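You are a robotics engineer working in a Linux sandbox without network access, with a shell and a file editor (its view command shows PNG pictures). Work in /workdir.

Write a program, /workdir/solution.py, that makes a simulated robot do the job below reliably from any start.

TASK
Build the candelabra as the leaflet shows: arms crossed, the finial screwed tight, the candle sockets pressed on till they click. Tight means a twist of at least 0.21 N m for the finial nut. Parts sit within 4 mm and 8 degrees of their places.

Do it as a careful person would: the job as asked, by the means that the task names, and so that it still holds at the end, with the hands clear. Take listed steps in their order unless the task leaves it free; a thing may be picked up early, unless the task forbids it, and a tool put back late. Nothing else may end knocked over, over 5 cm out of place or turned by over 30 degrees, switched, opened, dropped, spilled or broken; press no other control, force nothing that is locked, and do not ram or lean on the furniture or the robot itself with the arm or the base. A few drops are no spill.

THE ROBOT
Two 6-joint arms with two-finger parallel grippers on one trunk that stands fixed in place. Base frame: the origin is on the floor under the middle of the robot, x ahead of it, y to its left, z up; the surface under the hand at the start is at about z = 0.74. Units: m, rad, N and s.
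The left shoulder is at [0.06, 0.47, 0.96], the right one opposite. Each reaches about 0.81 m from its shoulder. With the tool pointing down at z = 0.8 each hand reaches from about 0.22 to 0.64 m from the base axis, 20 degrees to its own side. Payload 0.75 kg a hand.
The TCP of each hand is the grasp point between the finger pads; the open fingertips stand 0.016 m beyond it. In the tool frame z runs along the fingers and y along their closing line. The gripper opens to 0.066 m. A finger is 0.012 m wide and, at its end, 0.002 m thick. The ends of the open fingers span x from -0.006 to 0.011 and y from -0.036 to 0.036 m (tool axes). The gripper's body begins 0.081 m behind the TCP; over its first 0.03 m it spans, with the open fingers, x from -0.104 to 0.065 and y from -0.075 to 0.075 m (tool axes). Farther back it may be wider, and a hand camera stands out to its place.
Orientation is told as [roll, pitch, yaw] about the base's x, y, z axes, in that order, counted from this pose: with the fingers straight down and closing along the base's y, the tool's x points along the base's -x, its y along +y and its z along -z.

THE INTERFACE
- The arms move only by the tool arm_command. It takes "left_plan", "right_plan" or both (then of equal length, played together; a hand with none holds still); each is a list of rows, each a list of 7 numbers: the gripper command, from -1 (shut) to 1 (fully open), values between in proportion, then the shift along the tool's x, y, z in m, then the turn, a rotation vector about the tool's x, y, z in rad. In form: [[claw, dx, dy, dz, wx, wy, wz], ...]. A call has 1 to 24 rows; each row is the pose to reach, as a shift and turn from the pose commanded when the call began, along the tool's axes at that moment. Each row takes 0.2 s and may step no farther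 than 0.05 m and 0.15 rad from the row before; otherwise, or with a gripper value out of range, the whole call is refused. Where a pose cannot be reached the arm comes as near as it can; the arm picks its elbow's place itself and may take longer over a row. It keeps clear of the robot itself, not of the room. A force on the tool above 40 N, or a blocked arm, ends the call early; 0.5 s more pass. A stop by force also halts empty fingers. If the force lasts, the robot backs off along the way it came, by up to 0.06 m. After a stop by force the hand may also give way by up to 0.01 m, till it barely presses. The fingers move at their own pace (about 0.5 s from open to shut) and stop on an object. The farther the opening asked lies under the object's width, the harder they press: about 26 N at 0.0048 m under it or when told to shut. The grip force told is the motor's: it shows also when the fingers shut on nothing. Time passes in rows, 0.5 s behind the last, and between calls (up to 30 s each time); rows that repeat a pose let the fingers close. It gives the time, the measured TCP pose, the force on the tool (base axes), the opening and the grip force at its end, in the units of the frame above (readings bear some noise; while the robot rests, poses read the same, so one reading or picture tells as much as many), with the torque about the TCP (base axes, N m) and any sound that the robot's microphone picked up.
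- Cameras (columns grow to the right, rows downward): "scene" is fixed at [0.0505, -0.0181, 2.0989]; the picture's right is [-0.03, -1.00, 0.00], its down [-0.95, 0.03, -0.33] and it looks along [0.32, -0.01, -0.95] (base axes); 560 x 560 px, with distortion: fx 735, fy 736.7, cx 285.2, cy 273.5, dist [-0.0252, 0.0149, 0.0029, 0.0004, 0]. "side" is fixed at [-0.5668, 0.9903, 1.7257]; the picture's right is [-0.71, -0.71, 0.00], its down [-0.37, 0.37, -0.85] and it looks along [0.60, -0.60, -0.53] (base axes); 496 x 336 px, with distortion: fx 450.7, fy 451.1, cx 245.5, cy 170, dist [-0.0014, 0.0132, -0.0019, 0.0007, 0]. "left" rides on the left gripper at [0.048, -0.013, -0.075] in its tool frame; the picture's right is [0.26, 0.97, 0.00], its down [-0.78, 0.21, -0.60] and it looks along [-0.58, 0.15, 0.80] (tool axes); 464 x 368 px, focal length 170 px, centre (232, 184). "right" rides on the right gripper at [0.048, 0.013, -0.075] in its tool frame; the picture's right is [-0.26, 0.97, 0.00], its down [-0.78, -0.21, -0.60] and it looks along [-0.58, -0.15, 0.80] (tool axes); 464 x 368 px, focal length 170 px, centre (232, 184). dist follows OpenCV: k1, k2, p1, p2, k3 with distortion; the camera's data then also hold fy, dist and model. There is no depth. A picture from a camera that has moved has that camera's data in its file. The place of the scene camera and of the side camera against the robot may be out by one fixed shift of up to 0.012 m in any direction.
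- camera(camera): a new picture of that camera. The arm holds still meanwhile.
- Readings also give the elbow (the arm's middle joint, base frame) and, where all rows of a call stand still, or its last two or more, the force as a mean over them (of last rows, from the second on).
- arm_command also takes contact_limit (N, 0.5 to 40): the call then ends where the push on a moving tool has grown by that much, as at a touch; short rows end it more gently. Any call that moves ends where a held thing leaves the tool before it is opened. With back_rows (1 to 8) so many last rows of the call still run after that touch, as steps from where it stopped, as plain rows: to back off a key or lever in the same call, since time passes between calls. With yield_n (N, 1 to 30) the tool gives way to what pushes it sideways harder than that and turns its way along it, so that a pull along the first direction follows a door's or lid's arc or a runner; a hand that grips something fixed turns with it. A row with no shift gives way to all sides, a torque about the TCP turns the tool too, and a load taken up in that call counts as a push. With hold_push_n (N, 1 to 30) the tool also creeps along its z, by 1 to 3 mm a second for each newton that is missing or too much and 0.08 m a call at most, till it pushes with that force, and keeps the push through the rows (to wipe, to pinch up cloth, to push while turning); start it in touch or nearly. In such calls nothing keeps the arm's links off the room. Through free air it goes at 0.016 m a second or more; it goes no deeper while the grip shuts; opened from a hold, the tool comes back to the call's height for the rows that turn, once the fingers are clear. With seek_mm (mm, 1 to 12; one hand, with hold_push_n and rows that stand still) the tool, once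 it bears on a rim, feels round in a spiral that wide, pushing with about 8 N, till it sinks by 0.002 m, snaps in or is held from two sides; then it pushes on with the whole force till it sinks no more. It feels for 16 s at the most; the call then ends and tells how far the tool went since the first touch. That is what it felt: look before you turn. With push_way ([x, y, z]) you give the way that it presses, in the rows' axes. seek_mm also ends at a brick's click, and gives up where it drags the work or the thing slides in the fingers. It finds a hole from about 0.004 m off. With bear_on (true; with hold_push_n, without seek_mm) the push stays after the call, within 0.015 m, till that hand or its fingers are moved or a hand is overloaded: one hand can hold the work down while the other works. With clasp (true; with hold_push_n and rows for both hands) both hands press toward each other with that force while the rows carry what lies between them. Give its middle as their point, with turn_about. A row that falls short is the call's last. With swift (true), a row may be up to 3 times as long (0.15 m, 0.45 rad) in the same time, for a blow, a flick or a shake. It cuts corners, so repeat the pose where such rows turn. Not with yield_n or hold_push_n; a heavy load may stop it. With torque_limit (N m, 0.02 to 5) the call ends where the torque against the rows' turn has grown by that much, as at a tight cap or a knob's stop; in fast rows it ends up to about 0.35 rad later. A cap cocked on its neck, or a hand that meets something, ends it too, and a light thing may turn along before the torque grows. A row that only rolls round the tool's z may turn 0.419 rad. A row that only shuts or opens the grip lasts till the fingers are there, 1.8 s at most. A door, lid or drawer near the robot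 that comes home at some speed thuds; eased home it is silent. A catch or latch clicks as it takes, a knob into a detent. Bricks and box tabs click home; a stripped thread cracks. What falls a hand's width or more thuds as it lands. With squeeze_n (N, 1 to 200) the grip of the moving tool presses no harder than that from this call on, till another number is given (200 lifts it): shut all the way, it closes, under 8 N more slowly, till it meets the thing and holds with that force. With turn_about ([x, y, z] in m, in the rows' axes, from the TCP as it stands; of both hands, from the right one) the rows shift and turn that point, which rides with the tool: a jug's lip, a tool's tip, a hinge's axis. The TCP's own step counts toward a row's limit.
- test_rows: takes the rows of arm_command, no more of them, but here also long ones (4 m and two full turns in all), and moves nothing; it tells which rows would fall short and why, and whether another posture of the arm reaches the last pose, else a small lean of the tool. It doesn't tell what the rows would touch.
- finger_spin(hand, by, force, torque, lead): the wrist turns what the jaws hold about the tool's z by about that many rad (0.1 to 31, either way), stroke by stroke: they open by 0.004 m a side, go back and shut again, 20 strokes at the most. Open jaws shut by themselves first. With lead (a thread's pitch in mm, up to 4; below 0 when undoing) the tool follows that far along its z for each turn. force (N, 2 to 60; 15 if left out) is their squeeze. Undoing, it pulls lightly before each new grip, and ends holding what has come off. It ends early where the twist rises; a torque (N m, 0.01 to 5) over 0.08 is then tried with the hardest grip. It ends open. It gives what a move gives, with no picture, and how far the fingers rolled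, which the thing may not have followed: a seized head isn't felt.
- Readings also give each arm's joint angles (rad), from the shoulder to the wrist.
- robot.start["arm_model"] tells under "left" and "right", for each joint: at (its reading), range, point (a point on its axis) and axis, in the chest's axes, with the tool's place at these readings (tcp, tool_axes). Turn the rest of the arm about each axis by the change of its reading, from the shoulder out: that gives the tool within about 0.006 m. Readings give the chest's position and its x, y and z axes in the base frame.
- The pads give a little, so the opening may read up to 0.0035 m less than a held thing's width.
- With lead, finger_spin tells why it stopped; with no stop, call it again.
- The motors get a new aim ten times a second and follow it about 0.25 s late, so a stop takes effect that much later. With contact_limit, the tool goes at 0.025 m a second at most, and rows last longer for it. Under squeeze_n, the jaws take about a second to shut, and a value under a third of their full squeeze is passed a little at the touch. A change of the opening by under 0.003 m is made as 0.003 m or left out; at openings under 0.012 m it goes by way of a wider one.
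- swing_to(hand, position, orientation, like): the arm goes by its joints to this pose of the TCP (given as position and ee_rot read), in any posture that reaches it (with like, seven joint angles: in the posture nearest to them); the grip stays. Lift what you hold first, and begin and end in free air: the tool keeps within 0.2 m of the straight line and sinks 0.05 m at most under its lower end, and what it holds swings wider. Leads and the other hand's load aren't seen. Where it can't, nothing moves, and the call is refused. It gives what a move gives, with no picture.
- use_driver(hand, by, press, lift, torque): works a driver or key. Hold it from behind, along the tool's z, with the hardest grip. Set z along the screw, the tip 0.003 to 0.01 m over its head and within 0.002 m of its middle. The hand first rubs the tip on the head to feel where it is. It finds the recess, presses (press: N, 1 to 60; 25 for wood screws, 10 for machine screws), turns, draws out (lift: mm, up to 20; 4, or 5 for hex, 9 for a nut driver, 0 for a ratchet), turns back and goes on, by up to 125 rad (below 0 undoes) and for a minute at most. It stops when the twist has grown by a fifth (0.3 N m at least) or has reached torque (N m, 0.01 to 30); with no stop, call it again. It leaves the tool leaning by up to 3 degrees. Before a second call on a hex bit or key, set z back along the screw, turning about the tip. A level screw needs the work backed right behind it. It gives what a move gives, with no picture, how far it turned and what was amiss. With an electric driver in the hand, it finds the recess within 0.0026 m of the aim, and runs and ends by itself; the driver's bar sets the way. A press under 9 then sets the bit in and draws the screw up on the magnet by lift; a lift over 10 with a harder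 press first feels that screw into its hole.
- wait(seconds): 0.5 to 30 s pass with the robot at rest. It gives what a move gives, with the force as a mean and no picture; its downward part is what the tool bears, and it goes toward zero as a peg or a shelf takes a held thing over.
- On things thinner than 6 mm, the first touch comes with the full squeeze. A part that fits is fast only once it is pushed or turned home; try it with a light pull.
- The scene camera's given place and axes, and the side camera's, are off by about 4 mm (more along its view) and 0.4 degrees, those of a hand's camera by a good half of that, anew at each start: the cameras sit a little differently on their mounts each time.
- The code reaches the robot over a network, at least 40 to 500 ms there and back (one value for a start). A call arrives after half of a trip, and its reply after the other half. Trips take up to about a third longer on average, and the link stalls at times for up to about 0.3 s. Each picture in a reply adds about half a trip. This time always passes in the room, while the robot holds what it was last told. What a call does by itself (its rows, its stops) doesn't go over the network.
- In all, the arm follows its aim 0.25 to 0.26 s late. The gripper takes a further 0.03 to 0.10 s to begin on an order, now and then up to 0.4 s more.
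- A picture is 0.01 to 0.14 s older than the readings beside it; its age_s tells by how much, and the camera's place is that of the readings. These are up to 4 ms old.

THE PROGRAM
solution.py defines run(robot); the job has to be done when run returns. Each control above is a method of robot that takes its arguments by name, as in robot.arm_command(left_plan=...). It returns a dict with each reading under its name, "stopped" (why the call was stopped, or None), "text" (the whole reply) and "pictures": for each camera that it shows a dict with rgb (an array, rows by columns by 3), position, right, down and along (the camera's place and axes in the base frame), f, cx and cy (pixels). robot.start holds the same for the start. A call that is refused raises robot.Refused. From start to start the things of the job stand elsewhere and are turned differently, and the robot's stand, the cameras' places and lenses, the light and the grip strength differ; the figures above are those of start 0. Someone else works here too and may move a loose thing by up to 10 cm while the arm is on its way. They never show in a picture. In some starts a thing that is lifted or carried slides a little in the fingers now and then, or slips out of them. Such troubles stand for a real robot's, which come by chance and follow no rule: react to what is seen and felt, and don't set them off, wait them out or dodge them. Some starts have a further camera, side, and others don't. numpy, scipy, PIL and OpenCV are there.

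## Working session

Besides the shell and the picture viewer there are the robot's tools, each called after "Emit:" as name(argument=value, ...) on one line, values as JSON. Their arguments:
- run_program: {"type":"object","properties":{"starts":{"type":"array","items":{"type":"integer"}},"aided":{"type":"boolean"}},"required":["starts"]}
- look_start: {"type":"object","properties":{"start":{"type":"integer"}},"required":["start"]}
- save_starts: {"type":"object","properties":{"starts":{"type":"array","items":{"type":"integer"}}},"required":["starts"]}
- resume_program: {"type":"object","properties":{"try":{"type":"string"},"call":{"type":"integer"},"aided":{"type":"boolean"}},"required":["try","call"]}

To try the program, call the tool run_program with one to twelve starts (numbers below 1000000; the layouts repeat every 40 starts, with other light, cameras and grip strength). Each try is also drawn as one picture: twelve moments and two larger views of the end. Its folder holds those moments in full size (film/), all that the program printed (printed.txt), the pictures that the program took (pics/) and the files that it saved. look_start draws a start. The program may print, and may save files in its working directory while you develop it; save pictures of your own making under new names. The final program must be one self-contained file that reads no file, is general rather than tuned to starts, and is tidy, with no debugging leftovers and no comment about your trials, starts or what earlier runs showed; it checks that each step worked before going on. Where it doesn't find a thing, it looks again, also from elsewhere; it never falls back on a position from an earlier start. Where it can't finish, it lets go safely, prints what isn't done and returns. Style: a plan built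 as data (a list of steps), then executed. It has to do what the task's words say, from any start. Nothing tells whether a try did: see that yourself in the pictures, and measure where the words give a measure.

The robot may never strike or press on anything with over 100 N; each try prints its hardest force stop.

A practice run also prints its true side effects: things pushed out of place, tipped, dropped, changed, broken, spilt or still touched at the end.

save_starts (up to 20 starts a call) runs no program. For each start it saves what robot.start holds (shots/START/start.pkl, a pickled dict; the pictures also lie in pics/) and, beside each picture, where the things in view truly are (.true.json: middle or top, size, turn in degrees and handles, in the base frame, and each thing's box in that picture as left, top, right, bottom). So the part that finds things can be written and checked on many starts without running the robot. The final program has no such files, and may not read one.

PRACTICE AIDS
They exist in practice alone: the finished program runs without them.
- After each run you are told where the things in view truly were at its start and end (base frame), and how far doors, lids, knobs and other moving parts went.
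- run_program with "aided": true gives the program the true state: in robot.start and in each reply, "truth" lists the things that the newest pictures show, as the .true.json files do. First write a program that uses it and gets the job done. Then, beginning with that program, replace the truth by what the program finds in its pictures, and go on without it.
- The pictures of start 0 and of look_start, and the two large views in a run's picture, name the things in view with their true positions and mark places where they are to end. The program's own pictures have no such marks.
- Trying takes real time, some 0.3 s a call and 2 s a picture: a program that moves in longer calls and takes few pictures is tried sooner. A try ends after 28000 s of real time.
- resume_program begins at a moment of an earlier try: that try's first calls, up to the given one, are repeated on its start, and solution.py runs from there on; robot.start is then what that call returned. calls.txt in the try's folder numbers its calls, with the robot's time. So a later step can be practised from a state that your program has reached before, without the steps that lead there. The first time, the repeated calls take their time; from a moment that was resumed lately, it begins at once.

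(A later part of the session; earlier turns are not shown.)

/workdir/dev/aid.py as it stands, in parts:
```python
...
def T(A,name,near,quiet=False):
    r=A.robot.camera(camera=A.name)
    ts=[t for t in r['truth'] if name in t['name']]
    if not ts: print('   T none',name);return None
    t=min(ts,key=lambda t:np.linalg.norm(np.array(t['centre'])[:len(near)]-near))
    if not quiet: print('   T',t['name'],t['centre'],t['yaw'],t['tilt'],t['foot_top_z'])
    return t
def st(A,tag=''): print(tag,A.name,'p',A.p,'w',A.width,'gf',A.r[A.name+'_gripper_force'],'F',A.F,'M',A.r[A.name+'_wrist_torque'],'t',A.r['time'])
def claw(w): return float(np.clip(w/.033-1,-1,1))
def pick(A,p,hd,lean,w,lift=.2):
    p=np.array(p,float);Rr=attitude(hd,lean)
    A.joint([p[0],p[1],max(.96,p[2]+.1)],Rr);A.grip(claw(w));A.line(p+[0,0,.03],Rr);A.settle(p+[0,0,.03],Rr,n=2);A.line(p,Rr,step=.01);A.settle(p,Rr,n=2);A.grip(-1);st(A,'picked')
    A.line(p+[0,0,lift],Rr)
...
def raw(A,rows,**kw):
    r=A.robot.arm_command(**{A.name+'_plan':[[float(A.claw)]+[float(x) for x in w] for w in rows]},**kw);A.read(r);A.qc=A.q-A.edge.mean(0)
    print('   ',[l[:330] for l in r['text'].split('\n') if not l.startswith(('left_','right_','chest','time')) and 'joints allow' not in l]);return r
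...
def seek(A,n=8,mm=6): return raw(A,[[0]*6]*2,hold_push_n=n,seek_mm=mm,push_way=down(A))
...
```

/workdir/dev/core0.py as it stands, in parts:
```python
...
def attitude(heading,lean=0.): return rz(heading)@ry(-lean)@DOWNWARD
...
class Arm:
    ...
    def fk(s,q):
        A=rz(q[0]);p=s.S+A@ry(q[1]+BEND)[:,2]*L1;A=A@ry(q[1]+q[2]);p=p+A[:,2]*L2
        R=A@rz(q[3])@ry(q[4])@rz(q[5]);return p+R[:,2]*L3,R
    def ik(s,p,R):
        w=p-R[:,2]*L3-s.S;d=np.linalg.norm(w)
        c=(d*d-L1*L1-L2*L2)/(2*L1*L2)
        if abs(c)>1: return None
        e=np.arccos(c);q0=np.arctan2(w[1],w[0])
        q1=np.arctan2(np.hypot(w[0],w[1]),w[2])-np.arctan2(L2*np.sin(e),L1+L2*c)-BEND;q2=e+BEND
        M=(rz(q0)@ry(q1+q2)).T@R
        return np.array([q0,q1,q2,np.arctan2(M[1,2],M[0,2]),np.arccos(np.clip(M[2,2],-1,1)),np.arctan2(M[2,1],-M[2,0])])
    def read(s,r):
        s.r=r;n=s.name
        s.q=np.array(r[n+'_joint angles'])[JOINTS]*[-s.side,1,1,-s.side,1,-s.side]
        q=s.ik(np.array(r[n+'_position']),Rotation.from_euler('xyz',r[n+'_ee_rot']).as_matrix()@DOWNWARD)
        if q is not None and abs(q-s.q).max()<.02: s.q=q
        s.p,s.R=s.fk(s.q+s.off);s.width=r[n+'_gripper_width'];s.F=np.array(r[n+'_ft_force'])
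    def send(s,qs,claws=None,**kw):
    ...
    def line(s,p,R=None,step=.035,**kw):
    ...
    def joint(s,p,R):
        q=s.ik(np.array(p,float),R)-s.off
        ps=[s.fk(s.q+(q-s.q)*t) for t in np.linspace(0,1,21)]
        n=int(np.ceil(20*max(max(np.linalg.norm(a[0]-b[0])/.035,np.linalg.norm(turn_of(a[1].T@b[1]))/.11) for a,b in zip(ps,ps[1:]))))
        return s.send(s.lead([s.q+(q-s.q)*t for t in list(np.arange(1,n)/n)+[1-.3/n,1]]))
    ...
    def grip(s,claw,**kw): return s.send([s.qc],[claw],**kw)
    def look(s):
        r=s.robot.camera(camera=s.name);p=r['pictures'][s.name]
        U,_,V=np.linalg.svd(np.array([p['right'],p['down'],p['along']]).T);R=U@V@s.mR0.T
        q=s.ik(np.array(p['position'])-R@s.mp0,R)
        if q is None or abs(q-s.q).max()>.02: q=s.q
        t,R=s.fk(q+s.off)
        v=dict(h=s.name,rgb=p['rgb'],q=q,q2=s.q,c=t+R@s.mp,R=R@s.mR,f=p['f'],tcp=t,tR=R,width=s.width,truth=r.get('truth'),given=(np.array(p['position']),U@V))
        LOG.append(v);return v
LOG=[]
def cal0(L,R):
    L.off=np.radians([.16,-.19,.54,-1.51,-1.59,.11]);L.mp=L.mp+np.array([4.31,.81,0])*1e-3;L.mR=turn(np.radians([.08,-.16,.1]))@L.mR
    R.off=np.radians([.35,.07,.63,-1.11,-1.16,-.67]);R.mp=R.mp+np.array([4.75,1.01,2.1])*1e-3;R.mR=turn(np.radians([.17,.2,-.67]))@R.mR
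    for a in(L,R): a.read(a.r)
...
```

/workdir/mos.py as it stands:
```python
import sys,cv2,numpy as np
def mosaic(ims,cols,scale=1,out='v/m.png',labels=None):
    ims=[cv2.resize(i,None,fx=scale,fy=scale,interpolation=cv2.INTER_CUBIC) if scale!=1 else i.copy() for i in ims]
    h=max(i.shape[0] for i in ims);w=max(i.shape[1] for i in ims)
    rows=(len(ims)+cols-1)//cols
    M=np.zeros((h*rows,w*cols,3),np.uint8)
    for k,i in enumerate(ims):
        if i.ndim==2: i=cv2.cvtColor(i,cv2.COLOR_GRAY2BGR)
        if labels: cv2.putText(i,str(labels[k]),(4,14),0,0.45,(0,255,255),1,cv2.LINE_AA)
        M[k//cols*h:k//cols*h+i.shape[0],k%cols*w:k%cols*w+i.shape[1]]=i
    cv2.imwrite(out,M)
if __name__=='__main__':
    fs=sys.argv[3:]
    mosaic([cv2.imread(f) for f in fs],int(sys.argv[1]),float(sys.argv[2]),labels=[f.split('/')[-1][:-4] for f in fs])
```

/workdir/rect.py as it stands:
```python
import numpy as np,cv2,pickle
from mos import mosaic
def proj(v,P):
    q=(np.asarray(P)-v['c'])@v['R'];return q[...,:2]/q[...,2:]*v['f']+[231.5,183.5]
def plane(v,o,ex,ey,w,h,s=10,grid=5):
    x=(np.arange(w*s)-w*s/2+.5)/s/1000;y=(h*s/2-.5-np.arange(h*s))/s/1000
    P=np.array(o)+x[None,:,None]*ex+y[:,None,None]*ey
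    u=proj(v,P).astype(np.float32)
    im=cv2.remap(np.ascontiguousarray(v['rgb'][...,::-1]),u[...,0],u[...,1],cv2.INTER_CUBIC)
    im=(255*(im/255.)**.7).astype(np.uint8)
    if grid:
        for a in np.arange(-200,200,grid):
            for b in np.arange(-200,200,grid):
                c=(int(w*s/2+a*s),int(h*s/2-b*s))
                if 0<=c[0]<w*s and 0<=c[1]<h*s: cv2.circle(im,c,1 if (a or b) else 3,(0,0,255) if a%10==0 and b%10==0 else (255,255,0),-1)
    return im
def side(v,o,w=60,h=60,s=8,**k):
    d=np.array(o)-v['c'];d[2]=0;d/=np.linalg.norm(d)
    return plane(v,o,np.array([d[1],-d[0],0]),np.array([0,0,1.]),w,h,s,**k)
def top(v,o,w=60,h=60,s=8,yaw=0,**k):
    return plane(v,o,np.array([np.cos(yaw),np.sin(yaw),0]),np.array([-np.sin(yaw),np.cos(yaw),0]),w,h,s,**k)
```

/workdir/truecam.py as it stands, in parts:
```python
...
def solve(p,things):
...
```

Emit:
run_program(starts=[0], aided=true)

```text
start 0: the program ran to its end; ended at 57 s after 46 calls; force stops 0; side effects: none; picture: runs/024_start0/film.png
truly, at the start (base frame, m): candelabra foot middle [0.476, -0.028, 0.824], turned 102.0 degrees; faceted bead middle [0.638, 0.089, 0.754], turned 77.0 degrees; gem spacer middle [0.512, 0.29, 0.746], turned 156.0 degrees; faceted bead middle [0.577, 0.242, 0.754], turned 170.0 degrees; candelabra arm middle [0.465, 0.136, 0.763], turned 2.0 degrees; faceted bead middle [0.325, 0.05, 0.754], turned 138.0 degrees; candelabra arm middle [0.401, 0.219, 0.763], turned 10.0 degrees; drip ring middle [0.337, -0.157, 0.747], turned -95.0 degrees; taper candle middle [0.538, -0.201, 0.8], turned -102.0 degrees; drip ring middle [0.609, -0.083, 0.747], turned -5.0 degrees; taper candle middle [0.527, -0.252, 0.8], turned -102.0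 degrees; drip ring middle [0.317, -0.032, 0.747], turned 162.0 degrees; taper candle middle [0.516, -0.303, 0.8], turned -102.0 degrees; drip ring middle [0.61, 0.0, 0.747], turned 157.0 degrees; taper candle middle [0.505, -0.353, 0.8], turned -102.0 degrees; finial nut middle [0.331, 0.359, 0.755], turned -145.0 degrees
truly, at the end (base frame, m): candelabra foot middle [0.476, -0.028, 0.824], turned 102.0 degrees; faceted bead middle [0.638, 0.089, 0.754], turned 77.0 degrees; gem spacer middle [0.512, 0.29, 0.746], turned 156.0 degrees; faceted bead middle [0.577, 0.242, 0.754], turned 170.0 degrees; candelabra arm middle [0.465, 0.136, 0.763], turned 2.0 degrees; faceted bead middle [0.325, 0.05, 0.754], turned 138.0 degrees; candelabra arm middle [0.401, 0.219, 0.763], turned 10.0 degrees; drip ring middle [0.337, -0.157, 0.747], turned -95.0 degrees; taper candle middle [0.538, -0.201, 0.8], turned -102.0 degrees; drip ring middle [0.609, -0.083, 0.747], turned -5.0 degrees; taper candle middle [0.527, -0.252, 0.8], turned -102.0 degrees; drip ring middle [0.317, -0.032, 0.747], turned 162.0 degrees; taper candle middle [0.516, -0.303, 0.8], turned -102.0 degrees; drip ring middle [0.61, 0.0, 0.747], turned 157.0 degrees; taper candle middle [0.505, -0.353, 0.8], turned -102.0 degrees; finial nut middle [0.331, 0.359, 0.755], turned -145.0 degrees
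moved [ 1.9  0.  24.1  1.9 -9.1 -4.1]
wait  [ 1.8  4.1 21.9  1.9 -7.1 -2.1]
wait  [ 1.7  4.6 21.1  1.9 -6.8 -2.2]
wait  [ 1.6  5.1 19.9  1.9 -6.  -2.3]
wait  [ 1.5  3.3 23.1  1.9 -9.5 -2.4]
still [ 1.4  3.8 22.3  1.9 -9.1 -2.5]
still [ 1.3  4.3 21.4  1.9 -8.7 -2.6]
still [ 1.3  4.3 21.4  1.9 -8.7 -2.6]
still [ 1.3  4.2 21.8  1.9 -9.1 -2.6]
shldr [ 1.7  1.7 23.2 -0.1 -9.9 -2.3]
shldr [ 2.1  2.7 16.9 -2.  -7.6 -2. ]
shldr [ 1.9  0.5 20.  -1.9 -7.5 -2.2]
shldr [  2.   -3.   18.2  -1.9 -10.1  -2.1]
shldr [ 1.9  4.1 13.8 -1.5 -0.9  0.9]
shldr [ 1.5  3.2 15.3 -1.5 -4.4  0.4]
shldr [ 1.4  3.9 20.9 -2.3 -7.7  0.4]
shldr [ 0.9  1.2 21.3 -1.2 -6.4 -1.2]
slow  [ 0.9  4.2 12.8 -0.9  2.1 -3.1]
slow  [ 0.4 12.5  8.2 -2.1  1.4  1.2]
slow  [ 0.3  5.2 11.1 -0.7 -4.3  3.2]
roll  [ 1.  12.3  6.   1.6  0.9 -6.3]
roll  [ 0.8 10.9  8.4  1.7 -1.9 -4.7]
roll  [ 1.2 11.8  7.1  0.7 -0.7 -6.6]
moved [-0.9 35.9 -0.5 -0.   2.6  7.2]
wait  [-0.7 34.2  2.6 -0.   1.2  7.5]
wait  [-0.4 34.4  1.7 -1.1  2.   6.1]
wait  [-0.4 33.8  2.3 -1.1  2.   6. ]
wait  [-0.3 33.4  2.6 -1.1  2.1  6.1]
still [-0.2 33.   2.8 -1.1  2.2  6.2]
still [-0.1 32.7  3.1 -1.1  2.3  6.4]
still [-0.1 32.6  2.9 -1.1  2.6  6.4]
still [ 0.1 30.   6.4 -1.2 -0.4  6.6]
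shldr [ 0.  24.7  4.9 -1.2 -0.6  4.5]
shldr [-0.  18.   6.   0.8 -2.1 -4.1]
shldr [ 0.6 11.9  6.3 -1.3 -2.1 -2.9]
shldr [-0.2  5.9  6.6  0.8 -2.5 -4.2]
shldr [ 0.4  2.9  7.2 -3.3 -4.  -0.6]
shldr [-0.4  3.4  6.9 -2.  -1.3 -2.7]
shldr [ 0.4 -1.3 11.7 -1.9 -5.4 -1.9]
shldr [ 0.5  2.9 11.4 -2.5 -3.2 -0.6]
slow  [ 0.1  8.3  9.5 -0.7  1.3 -1.6]
slow  [-0.2  3.5  9.6 -0.3 -2.  -2. ]
slow  [ 0.3  4.4  9.2 -2.3  3.6  1.9]
roll  [ 0.9  4.3  9.6 -3.3  1.7 -4.4]
roll  [ 0.5  4.7  9.7 -2.1 -3.3 -2.2]
roll  [ 0.4  4.3  9.9  2.4 -3.2 -4.7]
```

```bash
cd /workdir; cat >> dev/aid.py <<'EOF'
def fine(A,p,R,tol=.0005,n=6):
    qt=A.ik(np.array(p,float),R)-A.off;prof=[1,-.75,.58,-.42,.3,-.15,0]
    bias=np.array([0,.018,.012,0,0,0]);amp=np.array([.008,.0,.018,.012,.012,.008])
    c=qt-bias;c[1]=qt[1]-.004
    A.send([c+amp*x for x in prof])
    for k in range(n):
        e=(p-A.p)[:2]
        if np.linalg.norm(e)<tol: break
        J=np.array([(A.fk(A.q+A.off+np.eye(6)[j]*1e-3)[0]-A.p)[:2]/1e-3 for j in (3,4)]).T
        c=A.qc.copy();bias[3:5]+=((A.q-A.qc)-bias)[3:5]/(k+2);c[3:5]=A.q[3:5]+np.linalg.solve(J,e)-bias[3:5]
        A.send([c+amp*[0,0,0,1,1,0]*x for x in prof])
    print('   fine',k,(A.p-p)*1e3)
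def sink(A,d,n=None):
    r=np.hypot(*(A.p-A.S)[:2]);lag=(A.q-A.qc)[1];dq=d/r+max(0,lag-.004);n=n or int(dq/.005)+1
    return A.send([A.qc+np.eye(6)[1]*dq*(i+1)/n for i in range(n)])
EOF
cat > dev/e19.py <<'EOF'
def run(robot):
  try:
    L=Arm(robot,'left');R=Arm(robot,'right');cal0(L,R);L.claw=-1
    L.line(L.p+[.02,0,.04],step=.01);L.joint([.25,.35,1.0],attitude(-.5))
    t=T(L,'foot',[.35,0]);r=robot.camera(camera='scene');print([(x['centre'],x['yaw'],x['tilt']) for x in r['truth'] if 'arm' in x['name']])
    a=[x for x in r['truth'] if 'arm' in x['name'] and x['centre'][2]>.89][0]
    y=np.radians(a['yaw']);pin=np.array([a['centre'][0]+.095*np.cos(y),a['centre'][1]+.095*np.sin(y),.932]);print(pin)
    pick(R,[.42,-.221,.758],.8,0,.066)
    Rr=attitude(.8);g=pin+[0,0,.007+.005]
    R.joint(g+[0,0,.04],Rr);R.line(g+[0,0,.012],Rr)
    t=T(R,'ring',R.p);p=R.p+g-t['centre'];fine(R,p,Rr);T(R,'ring',R.p)
    sink(R,.024);st(R,'sunk');t=T(R,'ring',R.p)
    if t['centre'][2]>.93: seek(R,6,4);st(R,'seek');T(R,'ring',R.p)
    off=R.p-T(R,'ring',R.p)['centre']
    R.grip(1);R.line(R.p+[0,0,.06]);T(R,'ring',pin);R.look()
    s=np.array([.307,-.235,.770]);R.joint(s+[0,0,.2],attitude(.8));R.grip(.5);R.line(s+[0,0,.02]);fine(R,s,attitude(.8));R.look();R.grip(-1);st(R,'sock');R.look();R.line(s+[0,0,.22])
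    g=pin+[0,0,.03+.012];R.joint(g+[0,0,.02],Rr);fine(R,g,Rr);R.look()
  finally:
    pickle.dump(LOG,open('log.pkl','wb'))
EOF
cat dev/core0.py dev/aid.py dev/e19.py > solution.py
```

```text
(no output)
```

Emit:
resume_program(try="019_start0", call=352, aided=true)

```text
start 0: the program crashed; ended at 503 s after 0 calls; force stops 0; side effects: cb finial is still touched; picture: runs/025_start0/film.png
truly, at the start (base frame, m): candelabra foot middle [0.476, -0.028, 0.824], turned 102.0 degrees; faceted bead middle [0.638, 0.089, 0.754], turned 77.0 degrees; gem spacer middle [0.512, 0.29, 0.746], turned 156.0 degrees; faceted bead middle [0.577, 0.242, 0.754], turned 170.0 degrees; candelabra arm middle [0.465, 0.136, 0.763], turned 2.0 degrees; faceted bead middle [0.325, 0.05, 0.754], turned 138.0 degrees; candelabra arm middle [0.401, 0.219, 0.763], turned 10.0 degrees; drip ring middle [0.337, -0.157, 0.747], turned -95.0 degrees; taper candle middle [0.538, -0.201, 0.8], turned -102.0 degrees; drip ring middle [0.609, -0.083, 0.747], turned -5.0 degrees; taper candle middle [0.527, -0.252, 0.8], turned -102.0 degrees; drip ring middle [0.317, -0.032, 0.747], turned 162.0 degrees; taper candle middle [0.516, -0.303, 0.8], turned -102.0 degrees; drip ring middle [0.61, 0.0, 0.747], turned 157.0 degrees; taper candle middle [0.505, -0.353, 0.8], turned -102.0 degrees; finial nut middle [0.331, 0.359, 0.755], turned -145.0 degrees
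truly, at the end (base frame, m): candelabra foot middle [0.346, 0.006, 0.825], turned 24.0 degrees; faceted bead middle [0.346, 0.005, 0.871], turned -36.0 degrees; gem spacer middle [0.346, 0.005, 0.809], turned 40.0 degrees; faceted bead middle [0.345, 0.005, 0.829], turned 55.0 degrees; candelabra arm middle [0.346, 0.005, 0.866], turned -157.0 degrees; faceted bead middle [0.346, 0.006, 0.788], turned 67.0 degrees; candelabra arm middle [0.346, 0.006, 0.908], turned -68.0 degrees; drip ring middle [0.337, -0.157, 0.747], turned -95.0 degrees; taper candle middle [0.538, -0.201, 0.8], turned -102.0 degrees; drip ring middle [0.609, -0.083, 0.747], turned -5.0 degrees; taper candle middle [0.527, -0.252, 0.8], turned -102.0 degrees; drip ring middle [0.42, -0.221, 0.747], turned 138.0 degrees; taper candle middle [0.516, -0.303, 0.8], turned -102.0 degrees; drip ring middle [0.61, 0.0, 0.747], turned 157.0 degrees; taper candle middle [0.505, -0.353, 0.8], turned -102.0 degrees; finial nut middle [0.346, 0.006, 0.921], turned -62.0 degrees
Traceback (most recent call last):
  File "solution.py", line 173, in run
    L.line(L.p+[.02,0,.04],step=.01);L.joint([.25,.35,1.0],attitude(-.5))
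    ~~~~~~^^^^^^^^^^^^^^^^^^^^^^^^^^
  File "solution.py", line 69, in line
    assert all(q is not None for q in qs),('unreachable',p)
           ~~~^^^^^^^^^^^^^^^^^^^^^^^^^^^
AssertionError: ('unreachable', array([0.3922, 0.0007, 0.9613]))
```

```bash
cd /workdir; sed -i 's/L.line(L.p+\[.02,0,.04\],step=.01);/L.line(L.p+[.005,.025,.04],step=.01);/' dev/e19.py; cat dev/core0.py dev/aid.py dev/e19.py > solution.py
```

```text
(no output)
```

Emit:
resume_program(try="019_start0", call=352, aided=true)

```text
start 0: the program ran to its end; ended at 571 s after 46 calls; force stops 0; side effects: cb cup is still touched; picture: runs/026_start0/film.png
truly, at the start (base frame, m): candelabra foot middle [0.476, -0.028, 0.824], turned 102.0 degrees; faceted bead middle [0.638, 0.089, 0.754], turned 77.0 degrees; gem spacer middle [0.512, 0.29, 0.746], turned 156.0 degrees; faceted bead middle [0.577, 0.242, 0.754], turned 170.0 degrees; candelabra arm middle [0.465, 0.136, 0.763], turned 2.0 degrees; faceted bead middle [0.325, 0.05, 0.754], turned 138.0 degrees; candelabra arm middle [0.401, 0.219, 0.763], turned 10.0 degrees; drip ring middle [0.337, -0.157, 0.747], turned -95.0 degrees; taper candle middle [0.538, -0.201, 0.8], turned -102.0 degrees; drip ring middle [0.609, -0.083, 0.747], turned -5.0 degrees; taper candle middle [0.527, -0.252, 0.8], turned -102.0 degrees; drip ring middle [0.317, -0.032, 0.747], turned 162.0 degrees; taper candle middle [0.516, -0.303, 0.8], turned -102.0 degrees; drip ring middle [0.61, 0.0, 0.747], turned 157.0 degrees; taper candle middle [0.505, -0.353, 0.8], turned -102.0 degrees; finial nut middle [0.331, 0.359, 0.755], turned -145.0 degrees
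truly, at the end (base frame, m): candelabra foot middle [0.347, 0.007, 0.824], turned 25.0 degrees; faceted bead middle [0.347, 0.007, 0.871], turned -34.0 degrees; gem spacer middle [0.347, 0.007, 0.808], turned 42.0 degrees; faceted bead middle [0.347, 0.006, 0.829], turned 57.0 degrees; candelabra arm middle [0.347, 0.007, 0.866], turned -156.0 degrees; faceted bead middle [0.347, 0.007, 0.788], turned 69.0 degrees; candelabra arm middle [0.347, 0.007, 0.908], turned -65.0 degrees; drip ring middle [0.337, -0.157, 0.747], turned -95.0 degrees; taper candle middle [0.538, -0.201, 0.8], turned -102.0 degrees; drip ring middle [0.609, -0.083, 0.747], turned -5.0 degrees; taper candle middle [0.527, -0.252, 0.8], turned -102.0 degrees; drip ring middle [0.387, -0.079, 0.924], turned 138.0 degrees; taper candle middle [0.516, -0.303, 0.8], turned -102.0 degrees; drip ring middle [0.61, 0.0, 0.747], turned 157.0 degrees; taper candle middle [0.505, -0.353, 0.8], turned -102.0 degrees; finial nut middle [0.347, 0.007, 0.921], turned -52.0 degrees
   T candelabra foot [0.347, 0.007, 0.824] 25.0 0 [0.74, 0.909]
[([0.347, 0.007, 0.866], -156.0, 0), ([0.347, 0.007, 0.908], -66.0, 0)]
[ 0.3856 -0.0798  0.932 ]
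picked right p [ 0.4185 -0.2212  0.7543] w 0.0511 gf 25.7 F [ 1.5  0.9 -0.5] M [0.04, -0.05, -0.01] t 521.8
   T drip ring [0.385, -0.08, 0.94] 138.0 1 [0.932, 0.947]
   fine 2 [  0.3014  -0.1762 -11.2114]
   T drip ring [0.386, -0.08, 0.933] 138.0 1 [0.925, 0.941]
sunk right p [ 0.387  -0.0803  0.9304] w 0.0511 gf 26.6 F [-1.8 -4.9 20.6] M [-0.1, 0.05, 0.1] t 536.9
   T drip ring [0.386, -0.079, 0.923] 138.0 0 [0.916, 0.93]
   T drip ring [0.387, -0.079, 0.923] 138.0 0 [0.916, 0.93]
   T drip ring [0.387, -0.079, 0.924] 138.0 0 [0.917, 0.931]
   fine 1 [-0.3093  0.3622 -5.096 ]
sock right p [ 0.3075 -0.2351  0.7651] w 0.0269 gf 25.6 F [-0.9 -1.3 -0.2] M [0.04, -0.03, -0.02] t 551.1
   fine 5 [  0.0332  -0.5221 -10.1957]
```

```bash
cd /workdir; cat > dev/e20.py <<'EOF'
def run(robot):
  try:
    L=Arm(robot,'left');R=Arm(robot,'right');cal0(L,R);R.claw=-1
    pin=np.array([.387,-.079,.932]);Rr=attitude(.8);R.qc=R.q-[0,.01,.012,0,0,0]
    R.look()
    for f in (3,6,9,12,15,18,22,26):
        r=raw(R,[[0]*6]*(12 if f==3 else 6),hold_push_n=f);st(R,'push%d'%f);T(R,'ring',R.p);R.look()
        if 'click' in r['text']: print(r.keys());break
    R.line(R.p+[0,0,.004],step=.002);R.grip(.3);R.line(R.p+[0,0,.03]);R.look();T(R,'ring',pin);T(R,'foot',pin)
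    R.joint([.35,-.25,1.0],attitude(.5,.4))
    c=np.array([.538,-.201,.822]);Rr=attitude(.2,.5)
    R.joint(c+[0,0,.1],Rr);R.grip(claw(.04));R.line(c+[0,0,.01],Rr);fine(R,c+[0,0,.005],Rr);R.look();R.grip(-1);st(R,'candle');T(R,'candle',c);R.look();R.line(c+[0,0,.06],step=.01);T(R,'candle',R.p)
    R.joint([.45,-.2,1.06],attitude(.5,.5));Rr=attitude(.9,.5);R.joint([*pin[:2],1.06],Rr);t=T(R,'candle',R.p);R.look()
  finally:
    pickle.dump(LOG,open('log.pkl','wb'))
EOF
cat dev/core0.py dev/aid.py dev/e20.py > solution.py; tail -1 runs/026_start0/calls.txt
```

```text
398 570.5 s camera
```

Emit:
resume_program(try="026_start0", call=398, aided=true)

```text
start 0: the program ran to its end; ended at 627 s after 50 calls; force stops 0; side effects: cb taper is still touched; picture: runs/027_start0/film.png
truly, at the start (base frame, m): candelabra foot middle [0.476, -0.028, 0.824], turned 102.0 degrees; faceted bead middle [0.638, 0.089, 0.754], turned 77.0 degrees; gem spacer middle [0.512, 0.29, 0.746], turned 156.0 degrees; faceted bead middle [0.577, 0.242, 0.754], turned 170.0 degrees; candelabra arm middle [0.465, 0.136, 0.763], turned 2.0 degrees; faceted bead middle [0.325, 0.05, 0.754], turned 138.0 degrees; candelabra arm middle [0.401, 0.219, 0.763], turned 10.0 degrees; drip ring middle [0.337, -0.157, 0.747], turned -95.0 degrees; taper candle middle [0.538, -0.201, 0.8], turned -102.0 degrees; drip ring middle [0.609, -0.083, 0.747], turned -5.0 degrees; taper candle middle [0.527, -0.252, 0.8], turned -102.0 degrees; drip ring middle [0.317, -0.032, 0.747], turned 162.0 degrees; taper candle middle [0.516, -0.303, 0.8], turned -102.0 degrees; drip ring middle [0.61, 0.0, 0.747], turned 157.0 degrees; taper candle middle [0.505, -0.353, 0.8],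 turned -102.0 degrees; finial nut middle [0.331, 0.359, 0.755], turned -145.0 degrees
truly, at the end (base frame, m): candelabra foot middle [0.373, -0.039, 0.824], turned 2.0 degrees; faceted bead middle [0.372, -0.039, 0.871], turned -57.0 degrees; gem spacer middle [0.372, -0.039, 0.808], turned 18.0 degrees; faceted bead middle [0.372, -0.039, 0.829], turned 33.0 degrees; candelabra arm middle [0.372, -0.039, 0.866], turned -179.0 degrees; faceted bead middle [0.373, -0.038, 0.788], turned 45.0 degrees; candelabra arm middle [0.373, -0.039, 0.908], turned -88.0 degrees; drip ring middle [0.337, -0.157, 0.747], turned -95.0 degrees; taper candle middle [0.382, -0.074, 1.027], turned -68.0 degrees; drip ring middle [0.609, -0.083, 0.747], turned -5.0 degrees; taper candle middle [0.521, -0.261, 0.8], turned -109.0 degrees; drip ring middle [0.376, -0.134, 0.924], turned 147.0 degrees; taper candle middle [0.512, -0.311, 0.8], turned -101.0 degrees; drip ring middle [0.61, 0.0, 0.747], turned 157.0 degrees; taper candle middle [0.502, -0.362, 0.8], turned -101.0 degrees; finial nut middle [0.373, -0.039, 0.921], turned -70.0 degrees
    ['stops so far: 1, the hardest at 51 N']
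push3 right p [ 0.3881 -0.0799  0.9488] w 0.0269 gf 25.9 F [1.2 0.6 0.7] M [-0.08, 0.05, 0.0] t 574.0
   T drip ring [0.386, -0.08, 0.924] 137.0 0 [0.917, 0.931]
    ['stops so far: 1, the hardest at 51 N']
push6 right p [ 0.3884 -0.0796  0.9467] w 0.0269 gf 26.1 F [-0.2  0.2  8.6] M [0.03, -0.05, 0.01] t 576.4
   T drip ring [0.386, -0.08, 0.923] 137.0 0 [0.916, 0.931]
    ['stops so far: 1, the hardest at 51 N']
push9 right p [ 0.3884 -0.0796  0.9467] w 0.0269 gf 26.1 F [0.9 0.1 9.4] M [-0.03, -0.03, -0.01] t 578.9
   T drip ring [0.386, -0.08, 0.923] 137.0 0 [0.916, 0.93]
    ['stops so far: 1, the hardest at 51 N']
push12 right p [ 0.3885 -0.0796  0.9466] w 0.0269 gf 25.9 F [ 1.3  0.  13.2] M [-0.12, 0.04, 0.01] t 581.3
   T drip ring [0.386, -0.08, 0.923] 138.0 0 [0.916, 0.93]
    ['stops so far: 1, the hardest at 51 N']
push15 right p [ 0.3889 -0.0795  0.9464] w 0.0269 gf 26.0 F [ 0.6 -1.  15.6] M [-0.17, 0.08, 0.0] t 583.7
   T drip ring [0.386, -0.08, 0.923] 138.0 0 [0.916, 0.93]
    ['stops so far: 1, the hardest at 51 N']
push18 right p [ 0.3894 -0.0791  0.9464] w 0.0269 gf 26.0 F [-0.6 -2.1 17.5] M [-0.15, 0.12, -0.01] t 586.2
   T drip ring [0.387, -0.079, 0.923] 138.0 0 [0.916, 0.93]
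    ['heard: snap', 'stops so far: 1, the hardest at 51 N']
push22 right p [ 0.3903 -0.0789  0.9448] w 0.0269 gf 26.5 F [-2.4 -4.2 22.7] M [-0.12, 0.12, 0.01] t 588.6
   T drip ring [0.387, -0.079, 0.923] 138.0 0 [0.916, 0.93]
    ['stops so far: 1, the hardest at 51 N']
push26 right p [ 0.3905 -0.0785  0.9357] w 0.0242 gf 26.5 F [-0.5 -1.7 24.6] M [-0.26, 0.32, 0.09] t 591.0
   T drip ring [0.387, -0.08, 0.923] 138.0 0 [0.916, 0.93]
   T drip ring [0.379, -0.079, 0.928] 140.0 1 [0.92, 0.936]
   T candelabra foot [0.345, 0.007, 0.826] 24.0 1 [0.74, 0.912]
   fine 4 [  0.123   -0.3832 -23.0249]
candle right p [ 0.5381 -0.201   0.8041] w 0.0189 gf 26.2 F [-1.8 -0.5  1.4] M [0.01, 0.04, 0.01] t 619.2
   T taper candle [0.538, -0.202, 0.801] -105.0 1 [0.746, 0.856]
   T taper candle [0.53, -0.209, 0.85] -105.0 3 [0.794, 0.905]
   T taper candle [0.382, -0.074, 1.027] -68.0 2 [0.972, 1.081]
```

```bash
cd /workdir; python3 - <<'EOF'
from rect import *
import glob
L=pickle.load(open(sorted(glob.glob('runs/*'))[-1]+'/log.pkl','rb'))
ims=[cv2.resize(v['rgb'][50:230,140:320,::-1],None,fx=1.7,fy=1.7,interpolation=cv2.INTER_CUBIC) for v in L]
mosaic(ims,5,1)
EOF
```

```text
(no output)
```

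View /workdir/v/m.png

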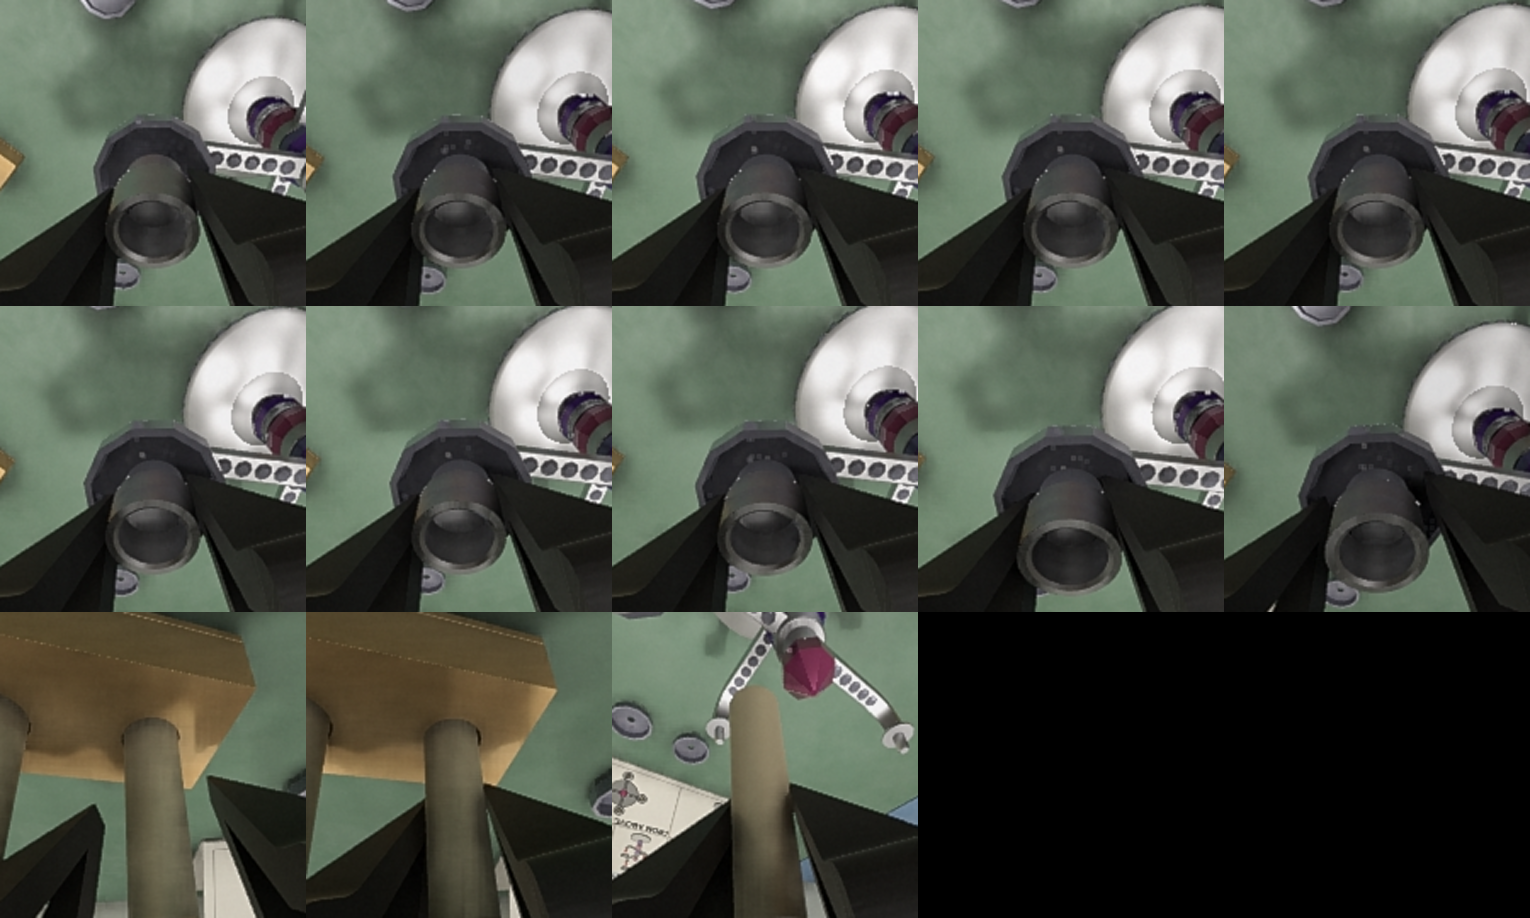

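```bash
cd /workdir
cat > dev/park.py <<'EOF'
def run(robot):
    L=Arm(robot,'left');R=Arm(robot,'right')
    for A in (L,R):
        s=A.side
        robot.swing_to(hand=A.name,position=[.04,.73*s,1.05],orientation=[0,0,1.6*s])
    r=robot.camera(camera='scene');pickle.dump(dict(p=r['pictures']['scene'],truth=r['truth']),open('scene.pkl','wb'))
    r=robot.arm_command(left_plan=[[-1,0,0,0,0,0,0]]*3,right_plan=[[-1,0,0,0,0,0,0]]*3);L.read(r);R.read(r)
    print(r['left_gripper_force'],r['right_gripper_force'],[(A.q-A.ik(np.array([.04,.73*A.side,1.05]),attitude(1.6*A.side)))*1e3 for A in (L,R)])
EOF
python3 - <<'EOF'
import pickle,numpy as np,cv2
from mos import mosaic
ims=[]
for i in range(0,40,3):
    p=pickle.load(open(f'shots/{i}/start.pkl','rb'))['pictures']['scene']
    R=np.array([p['right'],p['down'],p['along']]).T
    x=np.arange(.78,.14,-.002);y=np.arange(.6,-.6,-.002)
    P=np.stack(np.broadcast_arrays(x[:,None],y[None,:],.75),-1)
    u,_=cv2.projectPoints(((P-p['position'])@R).reshape(-1,1,3),np.zeros(3),np.zeros(3),np.array([[p['f'],0,p['cx']],[0,p.get('fy',p['f']),p['cy']],[0,0,1]]),np.array(p.get('dist',[0]*5),float))
    u=u.reshape(len(x),len(y),2).astype(np.float32)
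    ims.append(cv2.remap(np.ascontiguousarray(p['rgb'][...,::-1]),u[...,0],u[...,1],cv2.INTER_LINEAR))
mosaic(ims[:12],3,1,labels=list(range(0,40,3)))
EOF
```

```text
(no output)
```

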